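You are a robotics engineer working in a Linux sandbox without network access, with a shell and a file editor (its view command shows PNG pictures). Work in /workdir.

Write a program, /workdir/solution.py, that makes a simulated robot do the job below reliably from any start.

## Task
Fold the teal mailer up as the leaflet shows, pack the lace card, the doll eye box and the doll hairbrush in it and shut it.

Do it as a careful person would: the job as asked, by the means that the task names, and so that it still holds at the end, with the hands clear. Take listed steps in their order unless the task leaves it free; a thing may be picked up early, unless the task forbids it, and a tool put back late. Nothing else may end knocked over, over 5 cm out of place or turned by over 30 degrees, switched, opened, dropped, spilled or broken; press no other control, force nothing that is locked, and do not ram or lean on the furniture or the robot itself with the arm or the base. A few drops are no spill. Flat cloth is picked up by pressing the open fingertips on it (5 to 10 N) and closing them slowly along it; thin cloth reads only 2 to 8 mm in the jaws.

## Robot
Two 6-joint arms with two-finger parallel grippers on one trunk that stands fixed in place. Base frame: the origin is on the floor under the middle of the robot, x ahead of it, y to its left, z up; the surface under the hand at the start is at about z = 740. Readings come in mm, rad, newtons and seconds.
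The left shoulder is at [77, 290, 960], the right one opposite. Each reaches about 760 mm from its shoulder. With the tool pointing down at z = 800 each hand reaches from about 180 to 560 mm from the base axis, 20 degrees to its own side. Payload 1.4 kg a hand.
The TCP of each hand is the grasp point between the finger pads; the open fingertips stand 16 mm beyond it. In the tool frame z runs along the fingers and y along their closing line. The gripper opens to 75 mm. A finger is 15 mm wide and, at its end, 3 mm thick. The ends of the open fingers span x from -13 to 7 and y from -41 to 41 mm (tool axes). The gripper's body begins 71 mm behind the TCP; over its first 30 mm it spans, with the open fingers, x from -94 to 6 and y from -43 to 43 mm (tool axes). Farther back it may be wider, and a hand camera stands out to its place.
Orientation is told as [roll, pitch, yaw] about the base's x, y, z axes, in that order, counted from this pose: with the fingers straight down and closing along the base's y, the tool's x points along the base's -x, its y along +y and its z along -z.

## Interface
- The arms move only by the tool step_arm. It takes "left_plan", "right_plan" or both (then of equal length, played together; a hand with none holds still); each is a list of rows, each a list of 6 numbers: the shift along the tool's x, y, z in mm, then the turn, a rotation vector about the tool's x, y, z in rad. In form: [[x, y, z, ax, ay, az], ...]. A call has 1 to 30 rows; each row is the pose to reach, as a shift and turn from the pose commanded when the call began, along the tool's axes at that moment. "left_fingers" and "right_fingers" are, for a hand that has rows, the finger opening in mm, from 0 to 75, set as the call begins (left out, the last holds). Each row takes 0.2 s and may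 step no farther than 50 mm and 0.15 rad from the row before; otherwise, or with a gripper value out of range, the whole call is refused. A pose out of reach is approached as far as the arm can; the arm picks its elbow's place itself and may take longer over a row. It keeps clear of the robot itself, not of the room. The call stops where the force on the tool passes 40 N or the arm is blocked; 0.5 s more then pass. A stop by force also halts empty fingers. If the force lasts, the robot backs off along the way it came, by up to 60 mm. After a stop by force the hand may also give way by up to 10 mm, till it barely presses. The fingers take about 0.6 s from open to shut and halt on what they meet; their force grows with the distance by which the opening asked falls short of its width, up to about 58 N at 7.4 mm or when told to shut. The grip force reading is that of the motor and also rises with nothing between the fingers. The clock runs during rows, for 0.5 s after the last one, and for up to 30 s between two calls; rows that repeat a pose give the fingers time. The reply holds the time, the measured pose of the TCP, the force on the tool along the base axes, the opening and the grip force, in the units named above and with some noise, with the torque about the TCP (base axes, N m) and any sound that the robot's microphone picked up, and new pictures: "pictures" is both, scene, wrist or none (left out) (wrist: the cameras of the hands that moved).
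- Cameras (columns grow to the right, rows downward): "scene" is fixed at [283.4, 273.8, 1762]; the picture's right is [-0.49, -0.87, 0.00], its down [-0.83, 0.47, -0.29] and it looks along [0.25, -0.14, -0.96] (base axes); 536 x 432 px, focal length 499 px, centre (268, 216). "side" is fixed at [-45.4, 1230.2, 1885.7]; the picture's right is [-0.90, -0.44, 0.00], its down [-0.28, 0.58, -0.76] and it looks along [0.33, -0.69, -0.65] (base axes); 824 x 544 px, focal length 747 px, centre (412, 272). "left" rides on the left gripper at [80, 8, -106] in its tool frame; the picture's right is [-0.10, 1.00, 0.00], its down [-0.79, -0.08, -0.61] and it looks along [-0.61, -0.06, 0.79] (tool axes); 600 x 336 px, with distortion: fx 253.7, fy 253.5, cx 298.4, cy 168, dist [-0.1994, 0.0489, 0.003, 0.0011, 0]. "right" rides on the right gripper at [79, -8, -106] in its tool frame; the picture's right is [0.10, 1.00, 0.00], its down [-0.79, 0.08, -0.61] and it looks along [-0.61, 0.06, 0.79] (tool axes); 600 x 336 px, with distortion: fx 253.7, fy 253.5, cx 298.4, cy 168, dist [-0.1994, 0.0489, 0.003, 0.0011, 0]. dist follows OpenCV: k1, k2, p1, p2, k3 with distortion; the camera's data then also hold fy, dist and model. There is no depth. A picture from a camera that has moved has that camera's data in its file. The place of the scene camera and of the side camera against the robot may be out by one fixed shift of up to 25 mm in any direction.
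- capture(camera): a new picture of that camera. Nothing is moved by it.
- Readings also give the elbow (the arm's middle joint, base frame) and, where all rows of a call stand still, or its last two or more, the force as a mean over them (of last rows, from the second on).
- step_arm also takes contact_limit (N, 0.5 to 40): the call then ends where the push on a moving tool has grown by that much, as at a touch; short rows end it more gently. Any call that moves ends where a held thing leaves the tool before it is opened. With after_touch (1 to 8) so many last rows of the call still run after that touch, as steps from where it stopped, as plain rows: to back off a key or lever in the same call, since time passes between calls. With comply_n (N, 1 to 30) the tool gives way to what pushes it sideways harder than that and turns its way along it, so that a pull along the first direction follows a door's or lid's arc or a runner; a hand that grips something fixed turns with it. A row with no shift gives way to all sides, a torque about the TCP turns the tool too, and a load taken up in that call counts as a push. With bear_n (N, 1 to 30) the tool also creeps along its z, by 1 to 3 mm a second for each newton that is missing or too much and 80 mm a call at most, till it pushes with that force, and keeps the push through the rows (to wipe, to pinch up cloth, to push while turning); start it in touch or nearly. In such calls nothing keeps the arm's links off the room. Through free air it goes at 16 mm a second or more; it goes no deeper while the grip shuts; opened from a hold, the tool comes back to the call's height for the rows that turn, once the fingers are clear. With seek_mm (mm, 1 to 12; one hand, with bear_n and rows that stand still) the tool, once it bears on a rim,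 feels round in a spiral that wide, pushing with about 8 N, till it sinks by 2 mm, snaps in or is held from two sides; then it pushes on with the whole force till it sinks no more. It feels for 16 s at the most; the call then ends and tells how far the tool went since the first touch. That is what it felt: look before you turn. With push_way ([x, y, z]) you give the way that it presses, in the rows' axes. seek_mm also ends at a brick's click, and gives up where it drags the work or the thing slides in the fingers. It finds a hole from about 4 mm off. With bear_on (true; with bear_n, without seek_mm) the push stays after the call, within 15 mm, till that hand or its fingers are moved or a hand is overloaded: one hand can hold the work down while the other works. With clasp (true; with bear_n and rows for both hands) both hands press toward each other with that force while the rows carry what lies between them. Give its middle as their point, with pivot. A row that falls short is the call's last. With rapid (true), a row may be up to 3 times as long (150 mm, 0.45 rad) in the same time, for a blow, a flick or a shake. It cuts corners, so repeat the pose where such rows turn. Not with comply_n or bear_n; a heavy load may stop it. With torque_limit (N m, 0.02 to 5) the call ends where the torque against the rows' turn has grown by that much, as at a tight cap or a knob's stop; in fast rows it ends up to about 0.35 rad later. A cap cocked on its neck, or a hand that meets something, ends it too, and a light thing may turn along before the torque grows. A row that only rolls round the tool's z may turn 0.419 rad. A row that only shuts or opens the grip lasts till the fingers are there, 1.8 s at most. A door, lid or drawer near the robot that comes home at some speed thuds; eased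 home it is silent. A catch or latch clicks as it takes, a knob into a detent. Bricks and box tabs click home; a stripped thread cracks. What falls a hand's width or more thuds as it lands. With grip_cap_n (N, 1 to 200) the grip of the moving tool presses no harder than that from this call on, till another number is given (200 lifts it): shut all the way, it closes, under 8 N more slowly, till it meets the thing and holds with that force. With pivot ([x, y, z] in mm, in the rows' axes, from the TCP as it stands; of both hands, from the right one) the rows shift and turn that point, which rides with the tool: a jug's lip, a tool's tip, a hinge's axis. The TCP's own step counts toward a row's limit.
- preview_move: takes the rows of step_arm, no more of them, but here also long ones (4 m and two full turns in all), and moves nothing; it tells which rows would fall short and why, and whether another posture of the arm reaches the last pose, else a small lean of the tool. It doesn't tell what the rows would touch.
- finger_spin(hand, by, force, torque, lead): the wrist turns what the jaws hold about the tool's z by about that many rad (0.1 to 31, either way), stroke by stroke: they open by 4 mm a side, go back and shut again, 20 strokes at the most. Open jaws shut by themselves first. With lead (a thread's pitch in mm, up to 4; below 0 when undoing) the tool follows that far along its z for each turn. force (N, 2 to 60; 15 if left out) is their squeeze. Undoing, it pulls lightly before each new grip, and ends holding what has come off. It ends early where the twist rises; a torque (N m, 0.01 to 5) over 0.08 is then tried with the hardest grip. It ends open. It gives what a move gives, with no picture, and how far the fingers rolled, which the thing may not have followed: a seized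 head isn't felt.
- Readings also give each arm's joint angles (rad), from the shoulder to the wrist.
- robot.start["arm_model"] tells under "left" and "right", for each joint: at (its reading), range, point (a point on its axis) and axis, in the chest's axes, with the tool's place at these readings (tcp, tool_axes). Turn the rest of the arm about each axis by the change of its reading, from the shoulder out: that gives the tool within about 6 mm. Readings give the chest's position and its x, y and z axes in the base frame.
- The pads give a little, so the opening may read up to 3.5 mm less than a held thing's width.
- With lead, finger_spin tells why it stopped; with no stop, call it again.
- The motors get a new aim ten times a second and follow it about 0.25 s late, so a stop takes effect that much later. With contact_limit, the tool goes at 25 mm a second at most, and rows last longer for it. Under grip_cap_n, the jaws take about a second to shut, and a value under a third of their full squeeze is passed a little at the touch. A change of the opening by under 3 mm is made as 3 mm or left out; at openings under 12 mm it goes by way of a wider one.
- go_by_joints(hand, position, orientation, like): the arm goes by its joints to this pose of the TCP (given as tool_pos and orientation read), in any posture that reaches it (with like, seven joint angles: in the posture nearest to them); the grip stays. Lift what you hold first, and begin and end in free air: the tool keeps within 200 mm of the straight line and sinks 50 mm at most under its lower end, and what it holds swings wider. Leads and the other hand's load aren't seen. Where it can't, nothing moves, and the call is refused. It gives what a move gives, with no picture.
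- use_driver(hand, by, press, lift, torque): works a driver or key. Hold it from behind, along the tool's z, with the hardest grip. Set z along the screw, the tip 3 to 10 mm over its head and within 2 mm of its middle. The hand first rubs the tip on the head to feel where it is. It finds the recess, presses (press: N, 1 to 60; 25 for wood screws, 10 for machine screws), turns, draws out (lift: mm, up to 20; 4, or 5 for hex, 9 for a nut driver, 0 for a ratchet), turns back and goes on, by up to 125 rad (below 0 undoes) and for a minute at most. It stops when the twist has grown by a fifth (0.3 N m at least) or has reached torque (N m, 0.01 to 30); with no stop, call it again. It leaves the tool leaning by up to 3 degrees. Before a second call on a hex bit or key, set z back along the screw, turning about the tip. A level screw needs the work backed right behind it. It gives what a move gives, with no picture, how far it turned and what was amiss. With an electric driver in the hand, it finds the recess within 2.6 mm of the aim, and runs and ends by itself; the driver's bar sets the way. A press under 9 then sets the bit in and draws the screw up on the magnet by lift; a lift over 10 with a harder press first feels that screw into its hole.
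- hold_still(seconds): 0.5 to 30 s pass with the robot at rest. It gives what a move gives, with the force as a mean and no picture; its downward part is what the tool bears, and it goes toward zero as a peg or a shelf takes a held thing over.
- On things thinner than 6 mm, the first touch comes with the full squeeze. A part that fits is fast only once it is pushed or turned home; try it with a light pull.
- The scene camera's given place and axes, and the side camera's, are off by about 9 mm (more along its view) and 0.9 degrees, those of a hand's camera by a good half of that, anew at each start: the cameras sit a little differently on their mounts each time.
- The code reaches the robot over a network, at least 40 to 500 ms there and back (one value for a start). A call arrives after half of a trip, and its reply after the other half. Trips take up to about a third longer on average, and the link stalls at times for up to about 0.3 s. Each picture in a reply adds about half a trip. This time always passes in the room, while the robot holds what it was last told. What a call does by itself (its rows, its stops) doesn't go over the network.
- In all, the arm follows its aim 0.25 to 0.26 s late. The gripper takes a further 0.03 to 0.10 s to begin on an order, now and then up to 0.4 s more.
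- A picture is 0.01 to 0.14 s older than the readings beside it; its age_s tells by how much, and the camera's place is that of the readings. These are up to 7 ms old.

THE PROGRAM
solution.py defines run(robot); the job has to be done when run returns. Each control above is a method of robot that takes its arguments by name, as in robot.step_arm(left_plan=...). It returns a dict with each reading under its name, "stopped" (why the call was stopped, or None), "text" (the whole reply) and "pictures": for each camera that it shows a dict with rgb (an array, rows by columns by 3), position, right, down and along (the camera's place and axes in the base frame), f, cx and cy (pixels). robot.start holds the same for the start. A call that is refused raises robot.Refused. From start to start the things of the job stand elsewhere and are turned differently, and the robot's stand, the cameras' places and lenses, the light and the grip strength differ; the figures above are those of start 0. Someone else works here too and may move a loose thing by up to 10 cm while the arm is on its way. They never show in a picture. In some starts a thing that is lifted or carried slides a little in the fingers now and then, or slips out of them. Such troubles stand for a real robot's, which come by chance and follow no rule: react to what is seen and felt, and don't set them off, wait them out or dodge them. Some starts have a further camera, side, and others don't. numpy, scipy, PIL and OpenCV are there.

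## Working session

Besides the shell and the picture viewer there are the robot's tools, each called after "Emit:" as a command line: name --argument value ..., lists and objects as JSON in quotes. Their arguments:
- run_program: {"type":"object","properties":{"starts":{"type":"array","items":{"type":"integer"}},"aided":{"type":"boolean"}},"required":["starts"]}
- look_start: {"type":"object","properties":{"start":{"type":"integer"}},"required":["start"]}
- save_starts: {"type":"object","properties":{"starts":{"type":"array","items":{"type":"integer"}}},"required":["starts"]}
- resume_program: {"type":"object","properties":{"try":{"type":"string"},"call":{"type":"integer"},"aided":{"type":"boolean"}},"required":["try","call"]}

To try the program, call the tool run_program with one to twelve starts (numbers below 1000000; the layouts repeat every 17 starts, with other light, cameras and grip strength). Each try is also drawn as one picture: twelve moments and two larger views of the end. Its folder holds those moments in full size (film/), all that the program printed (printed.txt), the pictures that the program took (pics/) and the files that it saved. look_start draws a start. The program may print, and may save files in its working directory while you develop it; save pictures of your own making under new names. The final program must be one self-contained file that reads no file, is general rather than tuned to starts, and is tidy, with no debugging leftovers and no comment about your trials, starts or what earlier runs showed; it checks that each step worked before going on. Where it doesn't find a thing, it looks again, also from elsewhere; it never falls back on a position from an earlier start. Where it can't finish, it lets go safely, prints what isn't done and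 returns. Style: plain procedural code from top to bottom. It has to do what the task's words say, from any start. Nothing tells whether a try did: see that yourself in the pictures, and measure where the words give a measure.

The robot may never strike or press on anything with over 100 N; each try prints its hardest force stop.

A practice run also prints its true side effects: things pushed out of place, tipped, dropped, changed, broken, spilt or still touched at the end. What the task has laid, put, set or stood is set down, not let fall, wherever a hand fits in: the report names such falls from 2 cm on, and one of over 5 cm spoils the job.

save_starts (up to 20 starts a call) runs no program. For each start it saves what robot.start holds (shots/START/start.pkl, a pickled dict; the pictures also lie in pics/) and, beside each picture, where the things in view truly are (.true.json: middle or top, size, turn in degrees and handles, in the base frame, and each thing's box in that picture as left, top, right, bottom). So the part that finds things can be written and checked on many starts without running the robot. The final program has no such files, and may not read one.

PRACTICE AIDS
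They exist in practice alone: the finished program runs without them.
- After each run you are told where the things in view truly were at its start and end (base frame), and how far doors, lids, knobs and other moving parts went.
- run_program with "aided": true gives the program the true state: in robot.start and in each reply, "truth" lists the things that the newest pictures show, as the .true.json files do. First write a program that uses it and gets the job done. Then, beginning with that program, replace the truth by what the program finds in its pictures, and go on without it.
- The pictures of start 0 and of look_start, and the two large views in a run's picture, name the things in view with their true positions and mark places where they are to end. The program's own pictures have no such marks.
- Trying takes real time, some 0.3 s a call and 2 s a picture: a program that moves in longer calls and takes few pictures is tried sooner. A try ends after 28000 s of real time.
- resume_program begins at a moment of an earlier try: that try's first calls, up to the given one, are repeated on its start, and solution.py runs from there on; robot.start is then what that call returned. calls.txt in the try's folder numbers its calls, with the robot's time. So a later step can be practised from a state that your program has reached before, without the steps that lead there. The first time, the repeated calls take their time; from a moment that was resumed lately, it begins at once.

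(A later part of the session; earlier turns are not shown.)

```bash
cd /workdir && cat src/g_fold.py src/h_walls.py src/i_sides.py
```

```text
# ---------------------------------------------------------------- working on the mailer

def spot(u, v, z):
    """A point given in the mailer's frame."""
    return apply(on_table(*S.mailer.place), [u, v, z])


def way(u, v, z=0.0):
    """A direction given in the mailer's frame."""
    return on_table(*S.mailer.place)[:3, :3] @ vec(u, v, z)


def bearing(degrees):
    """A level direction, counted from the mailer's u toward its v."""
    return way(np.cos(np.radians(degrees)), np.sin(np.radians(degrees)))


def aimed(heading, lean, camera):
    """The tool's axes for fingers that lean toward one bearing with the camera toward another."""
    return attitude(leaning(bearing(heading), lean), bearing(camera))


def slanted(along, across, camera):
    """The tool's axes for fingers that lean by so many degrees toward the mailer's u and v."""
    return attitude(way(*np.tan(np.radians([along, across])), -1), bearing(camera))


def resting(R, point, opening=0.0):
    """The pose in which the middle of the fingertips is over a point and their lowest corner as high as it."""
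    corners = vec([(x, y, 0) for x in (-6.8, 6.7) for y in (-opening / 2 - 3.3, opening / 2 + 3.3)]) @ R.T
    return tip_at(R, point - UP * corners[:, 2].min())


def raised(pose, shift):
    return frame(pose[:3, :3], pose[:3, 3] + shift)


def press_down(hand, R, point, opening=0.0, force=12.0):
    """Sets the fingertips on a point and leaves them pressing there."""
    pose = resting(R, point, opening)
    travel(hand, raised(pose, 28 * UP), opening)
    make_sure(hand)
    follow(hand, [raised(pose, 6 * UP)], step=8)
    follow(hand, [pose, pose], step=2, push=[0 * UP, -force * UP])


def lift_off(hand, height=28):
    pose = tip_at(S.arms[hand].goal[:3, :3], fingertip(hand))
    follow(hand, [pose, raised(pose, height * UP)], step=12)


def drag_path(hand, goal):
    """Poses in which a hand's fingertips slide the blank to a place by its own outer wall, or None where it has no room.

    They go a little beyond the place, as they slip on the card.
    """
    s, room = SIDES[hand], surroundings(hand)
    points = vec([apply(on_table(*place), (0, 145 * s, CARD)) for place in np.linspace(S.mailer.place, goal, 8)])
    shift = points[-1] - points[0]
    points += np.outer(np.linspace(0, 1, 8), unit(shift)) * min(0.45 * np.linalg.norm(shift), 10)
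    for camera in (90 * s, -90 * s, 130, -130, 180):
        path = [resting(aimed(0, 0, camera), point) for point in points]
        postures = [posture(hand, pose) for pose in (raised(path[0], 8 * UP), raised(path[0], 30 * UP), raised(path[-1], 30 * UP))]
        if all(q is not None for q in postures) and room(postures[0], 0) > 4:
            if min(box_gaps(PLATFORM, *arm_balls(hand, q, 0))[:-3].min() for q in postures) > 45:
                return path
    return None


def drag(goal, force=6.0):
    """Slides the blank toward a place under the fingertips of both hands; with one hand alone, it is not turned."""
    paths = {hand: drag_path(hand, goal) for hand in HANDS}
    if None in paths.values():
        goal = vec(*goal[:2], S.mailer.place[2])
        paths = {hand: drag_path(hand, goal) for hand in HANDS}
    paths, aims = {hand: path for hand, path in paths.items() if path}, {}
    if not paths:
        raise Trouble("neither hand gets at the blank")
    for hand, path in paths.items():
        press_down(hand, path[0][:3, :3], apply(path[0], TIP), force=force)
    step = max(np.linalg.norm(path[1] - path[0]) for path in paths.values())
    for hand, path in paths.items():
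        rows = [pose for A, B in zip(path, path[1:]) for pose in between(A, B, np.linalg.norm(B - A) / np.ceil(step / 7) + 1e-3)]
        pushes = [force * (0.45 * unit(path[-1][:3, 3] - path[0][:3, 3]) - UP)] * (len(rows) + 5)
        aims[hand] = aims_along(hand, rows[:1] * 2 + rows + rows[-1:] * 3, pushes)
    send(aims)
    S.mailer.place = S.mailer.place + 0.8 * (goal - S.mailer.place)
    for hand in paths:
        lift_off(hand)


def panel_at(name, angle):
    """A panel's pose with its own fold at another angle."""
    return panel_poses(refolded({name: angle}))[name]


def sweep(hand, name, point, attitudes, angles, pushes, most):
    """Leads the fingertips round a crease with a point of its panel; forces are along the flat blank's axes."""
    poses = [panel_at(name, angle) for angle in angles]
    guide(hand, [tip_at(attitudes(angle), apply(M, point)) for angle, M in zip(angles, poses)], [M[:3, :3] for M in poses], pushes, most)
    S.mailer.angles[name] = angles[-1]


def rub_up(hand, name, point, attitudes, end):
    """Raises a flap by friction: shut fingers, set down beside a point of its edge, bear on it and carry it round its crease."""
    panel, start = PANELS[name], S.mailer.angles[name]
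    outward = np.cross(UP, panel.axis)
    angles = np.linspace(start, end, 2 + int((end - start) / 7))
    poses = [panel_at(name, angle) for angle in angles]
    edge, out = apply(poses[0], (*point, 0)), way(*outward)

    def at(place, angle=start):
        return resting(attitudes(angle), place + 3.3 * out - (edge[2] - TABLE) * UP)

    travel(hand, at(edge + 11 * out + 28 * UP), 0)
    follow(hand, [at(edge + 10 * out + 7 * UP)], step=10)
    firm = np.interp(angles, (0, 60, 90), (8, 8, 8) if start < 4 else (5.5, 2, 1))
    follow(hand, [at(edge + 7 * out), at(edge), at(edge)], step=2, push=[-UP, -1.5 * UP, -firm[0] * out - 1.5 * UP])
    guide(hand, [at(apply(M, (*point, 0)), angle) for angle, M in zip(angles[1:], poses[1:])], [M[:3, :3] for M in poses[1:]],
          [1.5 * UP - f * outward for f in firm[1:]], abs(panel.axis) + 2.5 * UP)
    S.mailer.angles[name] = end


def bear(hand, *forces):
    """Presses with one force after the other, from wherever the fingertips have got to."""
    for force in forces:
        follow(hand, [tip_at(S.arms[hand].goal[:3, :3], fingertip(hand))], step=8, push=force)


def turned(pose, point, rotation):
    """A pose turned about a point by a rotation vector."""
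    R = turn(rotation)
    return frame(R, point - R @ point) @ pose


def pinch_poses(name, point, R, span, angles):
    """Poses of a hand with one fingertip beside a flap's edge and the other on its crease, as it tilts about that."""
    axis = way(*PANELS[name].axis)
    out = np.cross(UP, axis)
    middle = spot(*point, 0) - out * (span / 2 - 1.5)
    start = turned(resting(R, middle, span + 5), middle + out * span / 2, -axis * CARD / span)
    return [turned(start, middle - out * (span / 2 + 3) + CARD * UP, axis * np.radians(angle)) for angle in angles]


def pinch_up(hand, name, point, R, end, span):
    """Raises a flat flap: pinches it between its edge and its crease and tilts the hand."""
    poses = pinch_poses(name, point, R, span, np.r_[0, 0.3, np.linspace(6, end, 8), 0.62 * end])
    travel(hand, raised(poses[0], 28 * UP), span + 5)
    make_sure(hand)
    follow(hand, [raised(poses[0], 6 * UP)], step=8)
    settle(hand)
    follow(hand, poses[:2], step=2, push=[0 * UP, -15 * UP])
    follow(hand, poses[1:2], push=-15 * UP, fingers=0, rest=8, grip_cap_n=9)
    follow(hand, poses[2:-1], step=14, push=-13 * UP)
    held = S.reply[hand + "_grip_width"] > span - 14
    follow(hand, poses[-1:], step=14, push=-8 * UP)
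    follow(hand, poses[-1:], push=-8 * UP, fingers=75, rest=1, grip_cap_n=200)
    follow(hand, [poses[-1], raised(poses[-1], -30 * poses[-1][:3, 2])], step=12)
    S.mailer.angles[name] = (0.57 * end - 7) * held


# ---------------------------------------------------------------- the front and back walls

def slide_blank(goal, within):
    """Slides the mailer, with its side walls still down, till it is within so many mm of a place."""
    for _ in range(7):
        miss = S.mailer.place - goal
        if np.hypot(*miss[:2]) < within and abs(miss[2]) < within / 200:
            return
        clear_way(goal)
        drag(goal)
        look()
    raise Trouble("the blank would not slide to its place")


def flat_place():
    return vec(min(379, S.station[0] - 57), 113, 0)


WALLS_PLACE = vec(389, 116, 0)
# The flaps that are creased first, so that a finger gets under them: hand, point of the edge, lean, camera, tilt, span.
CREASES = {"right inner": ("right", (0, -248.2), 20, 180, 48, 70), "front": ("left", (-133.8, 50), 0, 90, 42, 70),
           "left inner": ("left", (0, 248.2), 0, 180, 55, 70), "left wing": ("left", (205, 149.9), 35, 180, 60, 64)}


def crease(name):
    hand, point, lean, camera, tilt, span = CREASES[name]
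    slide_blank(flat_place(), 9)
    pinch_up(hand, name, point, aimed(0, lean, camera), tilt, span)


def lift_back_wall():
    R = aimed(-75, 60, 180)
    travel("left", tip_at(R, spot(178, 165, 30)), 0)
    follow("left", [tip_at(R, spot(178, 160, 6))], step=8)
    follow("left", [tip_at(R, spot(180, 125, 5)), tip_at(R, spot(182, 98, 5))], step=6, push=way(0, -1))
    angles = (2, 4, 7, 10, 14, 18, 23, 28, 34, 40, 47, 54, 61, 68, 75, 82, 89, 96, 103)
    sweep("left", "back", (182, 96, 5), lambda a: R, angles, [(0, -1, np.interp(a, (0, 20, 100), (1.5, 2.5, 1.5))) for a in angles], (2, 2, 4))
    follow("left", [tip_at(R, apply(panel_at("back", a), (182, 98, 5))) for a in range(96, 30, -8)], step=12)
    S.mailer.angles["back"] = 45


def bend_back_wall():
    def attitude_at(angle):
        return aimed(-72, np.interp(angle, (30, 45, 90, 110, 130, 150), (68, 72, 76, 76, 68, 56)), 180)

    def pose_at(angle, point):
        return tip_at(attitude_at(angle), apply(panel_at("back", angle), point))

    point = (146, 72, -6)
    follow("left", [pose_at(30, (165, 95, -5)), pose_at(32, point)], step=8)
    angles = range(40, 113, 8)
    sweep("left", "back", point, attitude_at, angles, [(0, 0, min((a - 40) / 20, 1.6)) for a in angles], (1, 2, 4))
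    sweep("left", "back", point, attitude_at, [114], (-2.5, 0, 1.8), (0.5, 1, 4))
    held = S.arms["right"].goal
    follow("right", [held, raised(held, way(-10, -25, 12)), raised(held, way(-30, -200, 30))], step=25)
    stand_by("right")
    sweep("left", "back", point, attitude_at, [122, 129, 135, 140, 144],
          [(-2.5, 0, 2), (-2.5, 0, 2.5), (-2.5, 0, 3), (-3, 0, 5), (-4, 0, 7)], (0.5, 1, 2))
    for f in (11, 13, 15): bear("left", way(-0.05 * f, 0, -f))
    S.arms["left"].extra = np.zeros(3)
    sweep("left", "back", point, attitude_at, [138, 128, 116, 104, 92], [(-2.5, 0, 3), (-2, 0, 1.3), (-1.5, 0, 1), (-1, 0, 0.5), (0, 0, 0)], (0.5, 0.5, 0.5))
    follow("left", [pose_at(65, point), raised(pose_at(65, point), way(10, 100, 0))], step=15)
    S.mailer.angles["back"] = 80


def fold_back_wall():
    slide_blank(flat_place(), 9)
    press_down("right", aimed(30, 37, 275), spot(-20, 57, CARD), force=13)
    lift_back_wall()
    bend_back_wall()


def fold_front_wall():
    def attitude_at(angle):
        return slanted(np.interp(angle, (45, 90, 148), (0, 20, 36)), -np.interp(angle, (45, 90, 148), (18, 30, 40)), 270)

    slide_blank(WALLS_PLACE, 7)
    press_down("right", aimed(70, 28, 272), spot(33, 42, CARD), force=13)
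    rub_up("left", "front", (-133.8, 60), attitude_at, 88)
    S.arms["left"].extra = np.zeros(3)
    point = (-119, 60, -4)
    sweep("left", "front", point, attitude_at, [95, 105, 115, 125, 132, 138, 143, 148, 150], np.outer([2.5] * 4 + [3.5, 5, 8, 11, 14], UP), (1, 1, 2))
    follow("left", [tip_at(attitude_at(a), apply(panel_at("front", a), point)) for a in range(135, 64, -10)], step=10)
    follow("left", [tip_at(attitude_at(65), spot(-100, 65, 95))], step=15)
    S.mailer.angles["front"] = 80
    lift_off("right")


# ---------------------------------------------------------------- the ears and the side walls

def rolled(side, outer, bend):
    """The pose of an inner wall with the outer wall at one angle and the two creases above it bent by another in all."""
    top = np.interp(bend, (20, 40, 125, 180), (0, 8, 11, 90))
    angles = {f"{side} outer": outer, f"{side} top": top, f"{side} inner": bend - top}
    return panel_poses(refolded(angles))[f"{side} inner"], angles


def side_pose(side, outer, bend, lean, opening, reach, u=-12, pitch=27):
    """The pose of a hand whose inner fingertip bears on an inner wall, reach mm from its end."""
    s, M = SIDES[side], rolled(side, outer, bend)[0]
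    R = turn(way(0, -np.radians(pitch * np.interp(outer, (20, 90), (0.1, 1))))) @ aimed(-90 * s, lean, 180)
    if outer + bend < 66:
        point = apply(M, (u, 248.2 * s, 0)) + reach * leaning(bearing(-90 * s), 24) + way(0, 2.5 * s, -2)
    else:
        point = apply(M, (u, (248.2 - reach) * s, np.interp(bend, (90, 150), (-3.5, 0))))
    return tip_at(R, point + R[:, 1] * np.sign(R[:, 1] @ way(0, s, -1)) * opening / 2)


def raising_steps(side):
    """(outer, bend, lean, opening, reach) on the way from under an inner wall to astride the upright side."""
    rest = S.mailer.angles[f"{side} inner"]
    reach = np.clip((70 * np.sin(np.radians(rest)) - 7) / np.cos(np.radians(24)), 10, 20)
    rows = [(0, rest, 34, 0), (3, rest + 4, 34, 0), (8, rest + 8, 34, 0), (14, rest + 12, 34, 0), (21, rest + 15, 34, 0), (30, 40, 34, 0),
            (38, 43, 34, 0), (46, 45, 34, 0), (54, 46, 34, 0), (62, 47, 34, 0), (70, 48, 33, 0), (77, 49, 30, 0), (84, 50, 26, 0), (90, 53, 22, 0),
            (90, 62, 14, 0), (90, 72, 7, 0), (90, 74, 7, 18), (90, 75, 7, 36), (90, 76, 7, 54), (90, 77, 7, 70)]
    return [(*row, reach) for row in rows] + [(90, 88, 6, 70, 16), (90, 99, 5, 68, 14), (90, 110, 4, 63, 12)]


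def ear_pull(hand, opening, height, v=95):
    return resting(slanted(0, -12 * SIDES[hand], 90 * SIDES[hand]), spot(0, v * SIDES[hand], height), opening)


def hold_floor(hand):
    """Presses the floor down, out of the way of the other hand at work on its own side."""
    if hand == "left":
        press_down(hand, aimed(-40, 17, 171), spot(-19, 27, CARD))
    else:
        press_down(hand, aimed(45, 20, 194), spot(-8, -29, CARD))


# How the hand slants (see slanted) while it sweeps an ear: with the ear open, half way and far in.
EAR_SLANTS = {"left front ear": vec([(-6, -41, 112), (20, -32, 125), (-1, -29, 110)]),
              "left back ear": vec([(1, -51, 156), (28, -40, 223), (28, -39, 265)]),
              "right front ear": vec([(-14, 31, -90), (12, 29, -113), (-7, 35, -114)]),
              "right back ear": vec([(3, 52, -159), (27, 40, -220), (28, 44, -249)])}


def fold_ear(side, wall):
    s, name = SIDES[side], f"{side} {wall} ear"
    point = (73.5 if wall == "back" else -73.5, s * 136.5, -4)

    def attitude_at(angle):
        return slanted(*[np.interp(angle, (10, 85, 165), column) for column in EAR_SLANTS[name].T])

    def pose_at(angle):
        return tip_at(attitude_at(angle), apply(panel_at(name, angle), point) + UP * np.interp(angle, (-45, -10), (8, 0)))

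    slide_blank(WALLS_PLACE, 10)
    hold_floor(other(side))
    travel(side, raised(pose_at(-44), 22 * UP), 0)
    follow(side, [pose_at(-38), pose_at(-22)], step=8)
    angles = (-8, 4, 16, 30, 48, 68, 90, 110, 128, 144, 156, 165)
    sweep(side, name, point, attitude_at, angles, [(0, 0, np.interp(a, (0, 100, 165), (0.6, 1, 2.4))) for a in angles], (1, 1, 2.5))
    follow(side, [pose_at(a) for a in (150, 130, 110, 90, 70)], step=12)
    S.mailer.angles[name] = 88
    lift_off(other(side))


def lead_side(side, steps, push, most):
    for outer, bend, lean, opening, reach in steps:
        guide(side, [side_pose(side, outer, bend, lean, opening, reach)], rolled(side, outer, bend)[0][:3, :3], push, most, fingers=opening)
        S.mailer.angles.update(rolled(side, outer, bend)[1])


def raise_side(side):
    steps = raising_steps(side)
    first = side_pose(side, *steps[0])
    start = tip_at(first[:3, :3], spot(-12, (187 + 70.2 * np.cos(np.radians(steps[0][1]))) * SIDES[side], 5))
    travel(side, raised(start, 28 * UP), 0)
    follow(side, [start, first], step=6)
    lead_side(side, steps[1:], (0, 0, 1.7), (1, 3, 3))


def pull_walls_up(hand, force=10):
    """Presses on the top edges of both ears of the hand's own side and draws them together, which stands their walls up."""
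    travel(hand, ear_pull(hand, 75, 100), 75)
    follow(hand, [ear_pull(hand, 75, 79)], step=8)
    follow(hand, [ear_pull(hand, 75, 73)] * 2, step=3, push=[0 * UP, -3 * UP])
    for t in np.r_[np.linspace(0.1, 1, 10), 1]:
        guide(hand, [ear_pull(hand, 75 - 40 * t, 73 - 10 * t, 95)], np.eye(3), -(4 + 12 * t) * UP, (3, 3, 0), fingers=75 - 40 * t)
    S.mailer.angles.update(front=86, back=86)


def release_ears(hand):
    """Swings the ears under the fingertips back in before it leaves them."""
    for v in (95, 91, 87, 84, 84):
        guide(hand, [ear_pull(hand, 35, 62, v)], np.eye(3), way(0, -1.5 * SIDES[hand], -8), (3, 3, 0))
    lift_off(hand, 40)


PALM = vec(8, 0, -68)


def astride(side, v, z, roll=0.0):
    """The pose of a hand astride a side wall; a roll (degrees) about its palm takes the fingertips outward."""
    pose = tip_at(slanted(33, 0, 180), spot(14, v * SIDES[side], z))
    return turned(pose, apply(pose, PALM), way(np.radians(roll) * SIDES[side], 0))


def latch_side(side):
    """Closes the fingers on a side's two walls and presses its top down with the palm till the tabs click."""
    arm, S.clicks = S.arms[side], 0
    for step in ((90, 120, 3, 57, 12, -4, 29), (90, 130, 2, 51, 12, 4, 31), (90, 140, 1, 45, 12, 12, 33)):
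        guide(side, [side_pose(side, *step)], rolled(side, *step[:2])[0][:3, :3], (0, 0, 1.5), (2, 3, 4), fingers=step[3])
    guide(side, [astride(side, 79, 30), astride(side, 81, 25)], np.eye(3), -UP, (2, 2, 3))
    follow(side, [astride(side, 94, 20)], step=3, fingers=9.5, rest=10, push=-2 * UP, grip_cap_n=25)
    arm.contact = PALM
    for force, roll, opening in ((10, 0, None), (16, 4, None), (16, 4, 13), (20, 4, None), (22, 4, None), (26, 4, None)):
        if force > 22 and S.clicks >= 2:
            break
        follow(side, [astride(side, 94.5, max(fingertip(side)[2] - TABLE, 11), roll)], fingers=opening, push=-force * UP, rest=3)
    follow(side, [astride(side, 94.5, 14)], grip_cap_n=200)
    arm.contact = TIP
    follow(side, [astride(side, 94.5, 16)], fingers=26)
    follow(side, [astride(side, 94.5, 16), raised(astride(side, 94.5, 92), way(-36, 0))], step=12)
    S.mailer.angles.update(rolled(side, *((90, 180) if S.clicks else (50, 75)))[1])


def fold_side(side):
    slide_blank(WALLS_PLACE, 11)
    hold_floor(other(side))
    raise_side(side)
    if side == "left":
        lift_off("right")
        pull_walls_up("right")
        latch_side(side)
        release_ears("right")
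    else:
        latch_side(side)
        lift_off("left", 90)
```

```bash
cd /workdir && cat src/j_things.py src/k_lid.py src/l_run.py
```

```text
# ---------------------------------------------------------------- moving the things

# Where each thing can be gripped: how far along it, the fingers' turn against it (degrees), its width there, and the cost.
GRIPS = {"lace card": [(0, 0, 44, 0)], "doll eye box": [(0, 0, 40, 0), (0, 90, 52, 2)], "doll hairbrush": [(-12, 0, 13, 0), (-28, 0, 13, 2)]}
PACKING_PLACE = vec(385, 72, 0)
SLOTS = {"lace card": (5, 44), "doll eye box": (0, -45), "doll hairbrush": (4, -1)}


def make_grasps(name):
    """Ways to grip a thing, the best first, with the hand's pose in the thing's frame. Those of cost 0 fit in the mailer."""
    grasps = []
    for (along, twist, width, cost), flip, skew, pitch, roll in product(
            GRIPS[name], (0, 180), (0, 15, -15, 30, -30, 42, -42, 54, -54), (29, 22, 36, 40, 44, 10, 0, -12), (0, 9, -9, 17, -17)):
        span = width / np.cos(np.radians(skew)) + 22 * np.tan(np.radians(abs(skew)))
        if span > 67 or span * np.sin(np.radians(abs(roll))) > 11 or (abs(skew) > 15 and along == -12):
            continue
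        ahead = turn([0, 0, np.radians(twist + flip + skew)])[:, 0]
        R, opening = turn(np.radians(roll) * ahead) @ attitude(leaning(ahead, pitch), -ahead), min(span + 26, 75)
        grasps.append(SimpleNamespace(
            hold=resting(R, vec(along, 0, 1.5) + pitch / 9 * ahead, opening), opening=opening, width=width, span=span, pitch=pitch,
            turn=twist + flip + skew, cost=cost + abs(skew) / 10 + abs(roll) / 5 + max(abs(pitch - 29) - 7, 0) / 7))
    return sorted(grasps, key=lambda grasp: (grasp.cost, abs(grasp.pitch - 29)))


def is_free(pose, opening, room):
    """Whether the right hand has room in a pose and can rise from there."""
    wrist = apply(pose, [-44, 0, -166]) - S.arms["right"].points[0]
    q = posture("right", pose) if np.hypot(*wrist[:2]) < 590 else None
    return q is not None and room(q, opening) > 4 and motor_angles("right", above(pose), q)[1] < 1


def above(pose, height=45):
    """A pose over another, drawn a little toward the arm's base."""
    return raised(pose, height * UP + 0.25 * height * unit((S.arms["right"].points[0] - pose[:3, 3]) * (1, 1, 0)))


def choose_grasp(name, place):
    room = surroundings("right", name)
    for grasp in make_grasps(name):
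        if is_free(on_table(*place) @ grasp.hold, grasp.opening, room):
            return grasp
    raise Trouble(f"there is no way to grip the {name}")


def spare_room(middles, goal):
    """How far balls on the table are from the mailer, on its way to a goal, and from where its right flap is taken up."""
    stops = [SimpleNamespace(place=place, angles=S.mailer.angles) for place in np.linspace(S.mailer.place, goal, 5)]
    gaps = [panel_gaps(vec(list(panel_poses(stop).values())), middles - 6 * UP, THING_BALL).min(0) for stop in stops]
    if S.mailer.angles["right outer"] < 45:
        gaps.append(box_gaps((vec(-68, -300, 0), vec(62, -240, 20), 0), apply(inverse(on_table(*goal)), middles), THING_BALL))
    return np.min(gaps, 0)


def choose_spot(name, grasp, goal):
    """A place on the table where a thing is out of the way and easy to grip again."""
    base, ranked, room = S.arms["right"].points[0], [], surroundings("right", name)
    others = np.vstack([thing_balls(n, place) for n, place in S.things.items() if n != name] + [1e4 * UP])
    for x in np.arange(S.station[0] - 195, 641, 12):
        rows = vec(list(product([x], np.arange(S.station[1] - 200, -20, 12), np.radians([0, 17, -17, 35, -35, 60, -60, 90, -90]))))
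        places = np.c_[rows[:, :2], np.arctan2(rows[:, 1] - base[1], x - base[0]) + rows[:, 2] - np.radians(grasp.turn)]
        middles, reach = np.vstack([thing_balls(name, place) for place in places]), np.hypot(x - base[0], rows[:, 1] - base[1])
        gaps = [cdist(middles, others).min(1) - 30, middles[:, 0] - S.station[0] + 228, spare_room(middles, goal) - 5]
        gaps = np.min(gaps + [box_gaps(box, middles, THING_BALL) for box in S.obstacles], 0).reshape(len(rows), -1).min(1)
        merits = np.minimum(gaps, 18) + np.minimum(gaps, 70) / 10 - abs(reach - 430) / 30 - 4 * abs(rows[:, 2]) - 9 * (rows[:, 1] < S.station[1])
        ranked += [(merit, place) for merit, place, gap in zip(merits, places, gaps) if gap > 7]
    ranked = [place for _, place in sorted(ranked, key=lambda row: -row[0])]
    fitting = [later for later in make_grasps(name) if later.cost == 0]
    for places, laters in ((ranked[:120], fitting), (ranked, [grasp])):
        for place in places:
            if is_free(on_table(*place) @ grasp.hold, grasp.span + 14, room):
                if any(is_free(on_table(*place) @ later.hold, later.opening + 6, room) for later in laters):
                    return place
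    raise Trouble(f"there is no room to put the {name} aside")


def approach(name):
    """Brings the open right hand over a thing, looking until that stays where it is. Gives the grasp."""
    grasp = None
    for _ in range(5):
        if name not in S.things:
            find_things([name])
        planned = S.things[name]
        grasp = choose_grasp(name, planned)
        travel("right", above(on_table(*planned) @ grasp.hold), 75)
        view = take_view("right")
        fit, place = locate_thing(view, name, planned, 25)
        if fit < SURE:
            fit, place = locate_thing(view, name, planned, 120)
        if fit < SURE:
            del S.things[name]
            continue
        if name != "doll hairbrush":
            place[2] = planned[2] + wrap(place[2] - planned[2], np.pi)
        S.things[name] = place
        near = np.hypot(*(place - planned)[:2]) < 14 and abs(wrap(place[2] - planned[2])) < 0.25
        if near and is_free(on_table(*place) @ grasp.hold, grasp.opening, surroundings("right", name)):
            return grasp
    raise Trouble(f"the {name} was not found again from close by")


def pick_up(name, grasp):
    pose, arm = on_table(*S.things[name]) @ grasp.hold, S.arms["right"]
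    follow("right", [above(pose, 22)], step=10, fingers=grasp.opening)
    settle("right", 1.5)
    follow("right", [raised(pose, 10 * UP), pose], step=5, push=[0 * UP, -1.5 * UP])
    if fingertip("right")[2] > apply(pose, TIP)[2] + 6:
        raise Trouble(f"the fingers came down on the {name}")
    follow("right", [pose], fingers=0, push=-1.5 * UP, rest=8, grip_cap_n=14)
    if not grasp.width - 7 < S.reply["right_grip_width"] < grasp.span + 7:
        raise Trouble(f"the fingers did not close on the {name}")
    arm.load = apply(inverse(pose), thing_balls(name, S.things.pop(name)))
    follow("right", [pose, raised(pose, 12 * UP), above(pose)], step=9)


def put_down(name, pose, height):
    """Lowers what the right hand holds from a height to a pose, lets go of it and rises again."""
    width = S.reply["right_grip_width"]
    follow("right", [raised(pose, 14 * UP)], step=12)
    settle("right", 1.5)
    follow("right", [pose], step=4, push=-UP)
    S.arms["right"].load = np.zeros((0, 3))
    follow("right", [pose], fingers=width + 13, rest=3, grip_cap_n=200)
    follow("right", [raised(pose, 22 * UP), height], step=10)


def put_aside(name, grasp, goal):
    place = choose_spot(name, grasp, goal)
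    pick_up(name, grasp)
    pose = on_table(*place) @ grasp.hold
    travel("right", above(pose))
    put_down(name, pose, above(pose))
    S.things[name] = place


def put_in(name, grasp):
    """Sets a thing in its slot, with the hand leaning clear of the lid and of the nearer side wall."""
    pick_up(name, grasp)
    u, v = SLOTS[name]
    tilt = np.radians([v / 11, grasp.pitch - 29, 0])
    slot = frame(turn(tilt), (u, v, CARD + abs(tilt[:2]) @ SIZES[name][::-1] / 2))
    pose = on_table(*S.mailer.place) @ slot @ on_table(0, 0, -np.radians(grasp.turn), 0) @ grasp.hold
    travel("right", raised(pose, 98 * UP))
    make_sure("right")
    put_down(name, pose, raised(pose, 98 * UP))


def clear_way(goal):
    """Puts aside the things that lie where the blank is to be slid and worked on."""
    for _ in range(9):
        in_way = [name for name, place in S.things.items() if spare_room(thing_balls(name, place), goal).min() < 9]
        if not in_way:
            return
        name = min(in_way, key=lambda n: S.things[n][0])
        try:
            put_aside(name, approach(name), goal)
        except Trouble as trouble:
            back_off(trouble)
        find_things(LOOKS, look())
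    raise Trouble("the things could not be put aside")


def is_packed(name):
    u, v, _ = apply(inverse(on_table(*S.mailer.place)), (*S.things[name][:2], TABLE))
    return abs(u) < HALF_DEPTH and abs(v) < HALF_WIDTH


def pack(name):
    for _ in range(8):
        try:
            slide_box(PACKING_PLACE)
            grasp = approach(name)
            if grasp.cost == 0:
                put_in(name, grasp)
            else:
                put_aside(name, grasp, S.mailer.place)
        except Trouble as trouble:
            back_off(trouble)
        find_things([name], look())
        if is_packed(name):
            S.packed.append(name)
            del S.things[name]
            return
    raise Trouble(f"the {name} is not packed")


# ---------------------------------------------------------------- the lid

LID_PLACE = vec(395, 85, np.radians(-6))


def wall_grip(hand, clear=False):
    """The pose of a hand astride its own side wall, or clear above it; once the wing is folded it keeps to the front."""
    pitch, u, low, high = (44, -19, 55, 165) if S.mailer.angles[f"{hand} wing"] > 45 else (32, -4, 42, 102)
    return tip_at(slanted(pitch, 0, 180), spot(u, 94.5 * SIDES[hand], high if clear else low))


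def hold_side(hand, goal):
    """Takes hold of the hand's own side wall, slides the mailer to a place by it and presses it down."""
    travel(hand, wall_grip(hand, clear=True), 40)
    make_sure(hand)
    follow(hand, [wall_grip(hand)], step=10)
    settle(hand)
    follow(hand, [wall_grip(hand)], fingers=0, rest=6, grip_cap_n=40)
    if not 5 < S.reply[hand + "_grip_width"] < 13:
        raise Trouble(f"the {hand} fingers did not close on the side wall")
    poses = []
    for S.mailer.place in np.linspace(S.mailer.place, goal, 6)[1:]:
        poses.append(wall_grip(hand))
    follow(hand, poses, step=8)
    settle(hand)
    follow(hand, [wall_grip(hand)], push=-5 * UP)


def leave_side(hand):
    follow(hand, [wall_grip(hand)])
    follow(hand, [wall_grip(hand)], fingers=40, rest=2, grip_cap_n=200)
    follow(hand, [wall_grip(hand, clear=True)], step=10)


def slide_box(goal):
    if np.hypot(*(S.mailer.place - goal)[:2]) > 12 or abs(S.mailer.place[2] - goal[2]) > 0.08:
        hand = "right" if S.mailer.place[1] < 130 else "left"
        hold_side(hand, goal)
        leave_side(hand)
        look()


def hold_for_lid(hand):
    """Holds the mailer by a side wall where both hands reach its lid, and checks that with the free hand's camera."""
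    hold_side(hand, LID_PLACE)
    look(hands=[other(hand)])


def tuck_grip(angle, opening=CARD, back=0.0):
    """The pose of the right hand with its outer pad on the tuck, or so far back from there; it turns along up to 75 degrees."""
    pointing = vec(-0.707, 0.707, 0)
    R = panel_at("tuck", min(angle, 75))[:3, :3] @ attitude(pointing, vec(-1, 0, 0))
    inward = panel_at("tuck", min(angle, 75))[:3, 2]
    return tip_at(R, apply(panel_at("tuck", angle), (294, -42, 0)) + inward * opening / 2 - back * R[:, 2], vec(3.5, 0, 16))


def bend_tuck():
    """Takes the tuck by its right corner and turns it forward; then one pad alone pushes it farther."""
    hold_for_lid("left")
    start = S.mailer.angles["tuck"]
    travel("right", tuck_grip(start, back=70), 36)
    follow("right", [tuck_grip(start)], step=10)
    settle("right")
    follow("right", [tuck_grip(start)], fingers=0, rest=5)
    for angle in np.linspace(start, 75, 10)[1:]:
        guide("right", [tuck_grip(angle)], np.eye(3), way(1.2, 0), (2, 1, 1))
    for angle in np.linspace(75, 108, 6)[1:]:
        opening = 0.8 * (angle - 68)
        guide("right", [tuck_grip(angle, opening)], np.eye(3), way(1.2, 0, -3.8), (1.5, 1, 2), fingers=opening)
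    follow("right", [tuck_grip(angle, opening) for angle in (95, 80)] + [raised(tuck_grip(72, opening), 8 * UP)], step=8)
    follow("right", [raised(tuck_grip(72, opening, 70), 10 * UP)], step=12)
    S.mailer.angles["tuck"] = 56
    stand_by("right")
    leave_side("left")


def wing_pose(side, angle):
    """The pose and opening of a hand with its front fingertip on a wing's back and the other behind the lid."""
    s = SIDES[side]
    point = apply(panel_at(f"{side} wing", angle), (192, 135 * s, -1.7))
    pointing = leaning(bearing(-s * np.interp(angle, (45, 130), (76, 90))), 55 if side == "left" else 82)
    R = attitude(pointing, np.cross(way(-1, 0), pointing))
    backward = R[:, 1] * np.sign(R[:, 1] @ way(1, 0))
    opening = np.clip((spot(62, 0, 0) - point) @ way(1, 0) + np.interp(angle, (0, 60, 90, 130, 165), (110, 50, 25, 8, 0)), 0, 75)
    return tip_at(R, point + backward * (opening / 2 + 1.7)), opening


def fold_wing(side):
    hold_for_lid(other(side))
    name, start = f"{side} wing", S.mailer.angles[f"{side} wing"]
    travel(side, raised(wing_pose(side, start - 25)[0], way(5, 40 * SIDES[side], 10)), 75)
    follow(side, [wing_pose(side, start - 20)[0], wing_pose(side, start - 6)[0]], step=8)
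    for angle in np.r_[np.arange(start, 121, 10), 128, 136, 143, 150, 156, 161, 165]:
        pose, opening = wing_pose(side, angle)
        push = np.interp(angle, (0, 100, 140), (1.3, 2, 0))
        guide(side, [pose], panel_at(name, angle)[:3, :3], (0, 0, push), (1, 1, 2), fingers=opening)
    for angle in (150, 130, 110, 90, 70):
        pose, opening = wing_pose(side, angle)
        follow(side, [pose], step=10, fingers=opening, rest=0)
    follow(side, [raised(pose, way(0, 45 * SIDES[side], 10))], step=12)
    S.mailer.angles[name] = 88
    stand_by(side)
    leave_side(other(side))


def corner_pose(lid, tuck, tilt, margin=0.0):
    """The right hand's pose and opening with one fingertip on the tuck and the other on the lid, or so far behind it."""
    poses = panel_poses(refolded({"lid": lid, "tuck": tuck}))
    point = apply(inverse(poses["lid"]) @ poses["tuck"], (286, -48, 0))
    T = turn([0, np.radians(tilt), 0])
    opening = point[2] / T[2, 2] + margin
    R = T @ attitude(vec(-0.74, 0.67, 0), vec(0, -1, 0))
    return poses["lid"] @ tip_at(R, point + T @ vec(4.5, 0, -opening / 2)), opening


def lid_press(lid, above=0.0):
    point = apply(panel_at("lid", lid), (236, 34, 0))
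    return resting(slanted(8, -24, 90), point + above * UP)


def pinch_tuck():
    """Presses the tuck down with one fingertip and pinches it against the lid."""
    start = S.mailer.angles["tuck"]
    first, opening = corner_pose(0, start, 0, 14)
    travel("right", raised(first, way(0, -10, 45)), opening)
    follow("right", [raised(first, 6 * UP)], step=10)
    settle("right")
    for tuck in np.linspace(start, 119, 8):
        pose, opening = corner_pose(0, tuck, np.interp(tuck, (60, 119), (0, 14)), np.interp(tuck, (60, 90, 115), (14, 7, 0)))
        guide("right", [pose], np.eye(3), way(0.6, 0, -np.interp(tuck - start, (0, 35), (1.2, 3))), (1.5, 1.5, 3), fingers=opening)
    S.mailer.angles["tuck"], S.arms["right"].extra = 119, np.zeros(3)


def shut_lid():
    """Swings the pinched lid down till the tuck is inside; the other hand then presses it home."""
    hold_for_lid("left")
    pinch_tuck()
    leave_side("left")
    stand_by("left")
    for lid in range(7, 71, 7):
        pose, opening = corner_pose(lid, 119, np.interp(lid, (0, 30, 70), (14, 24, 28)))
        guide("right", [pose], np.eye(3), way(np.interp(lid, (0, 30, 60), (-0.5, 0.3, 0.6)), 0, -np.interp(lid, (0, 30, 60), (4, 4, 2.5))), (1.5, 1.5, 1.5), fingers=opening)
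    S.mailer.angles["lid"] = 70
    look(["lid"], ["left"])
    if S.mailer.angles["lid"] < 50:
        raise Trouble("the lid slipped from the fingers")
    travel("left", lid_press(70, 30), 0)
    follow("left", [lid_press(70, 6), lid_press(70)], step=5, push=[0 * UP, -1.5 * UP])
    follow("right", [raised(pose, way(-4, 0, 10))], step=5, fingers=opening + 24, rest=2)
    follow("right", [raised(pose, way(-10, 0, 14) - 60 * pose[:3, 2])], step=10)
    S.mailer.angles["tuck"] = 95
    for lid in (75, 80, 85, 90):
        guide("left", [lid_press(lid)], np.eye(3), -1.5 * UP, (1, 1, 3))
    bear("left", -6 * UP)
    S.mailer.angles.update(lid=90, tuck=90)
    lift_off("left", 50)


# ---------------------------------------------------------------- the job

def fold(names, least, step, *arguments):
    """Repeats a step till the pictures show these folds at so many degrees or more."""
    for tries_left in range(4, -1, -1):
        if min(S.mailer.angles[name] for name in names) >= least:
            return
        if not tries_left:
            raise Trouble(f"the mailer's {names[0]} would not fold")
        try:
            step(*arguments)
        except Trouble as trouble:
            back_off(trouble)
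        look(names)


def do_job():
    for name in CREASES:
        fold([name], 11, crease, name)
    fold(["back"], 66, fold_back_wall)
    fold(["front"], 66, fold_front_wall)
    for side, wall in product(("right", "left"), ("front", "back")):
        fold([f"{side} {wall} ear"], 72, fold_ear, side, wall)
    for side in HANDS:
        fold([f"{side} outer"], 80, fold_side, side)
    for name in LOOKS:
        if name not in S.packed:
            pack(name)
    for side in HANDS:
        fold([f"{side} wing"], 82, fold_wing, side)
    fold(["tuck"], 50, bend_tuck)
    fold(["lid"], 84, shut_lid)


def run(robot):
    begin(robot)
    try:
        get_ready()
        do_job()
    except Trouble as trouble:
        back_off(trouble)
        print("Not finished:", trouble)
```

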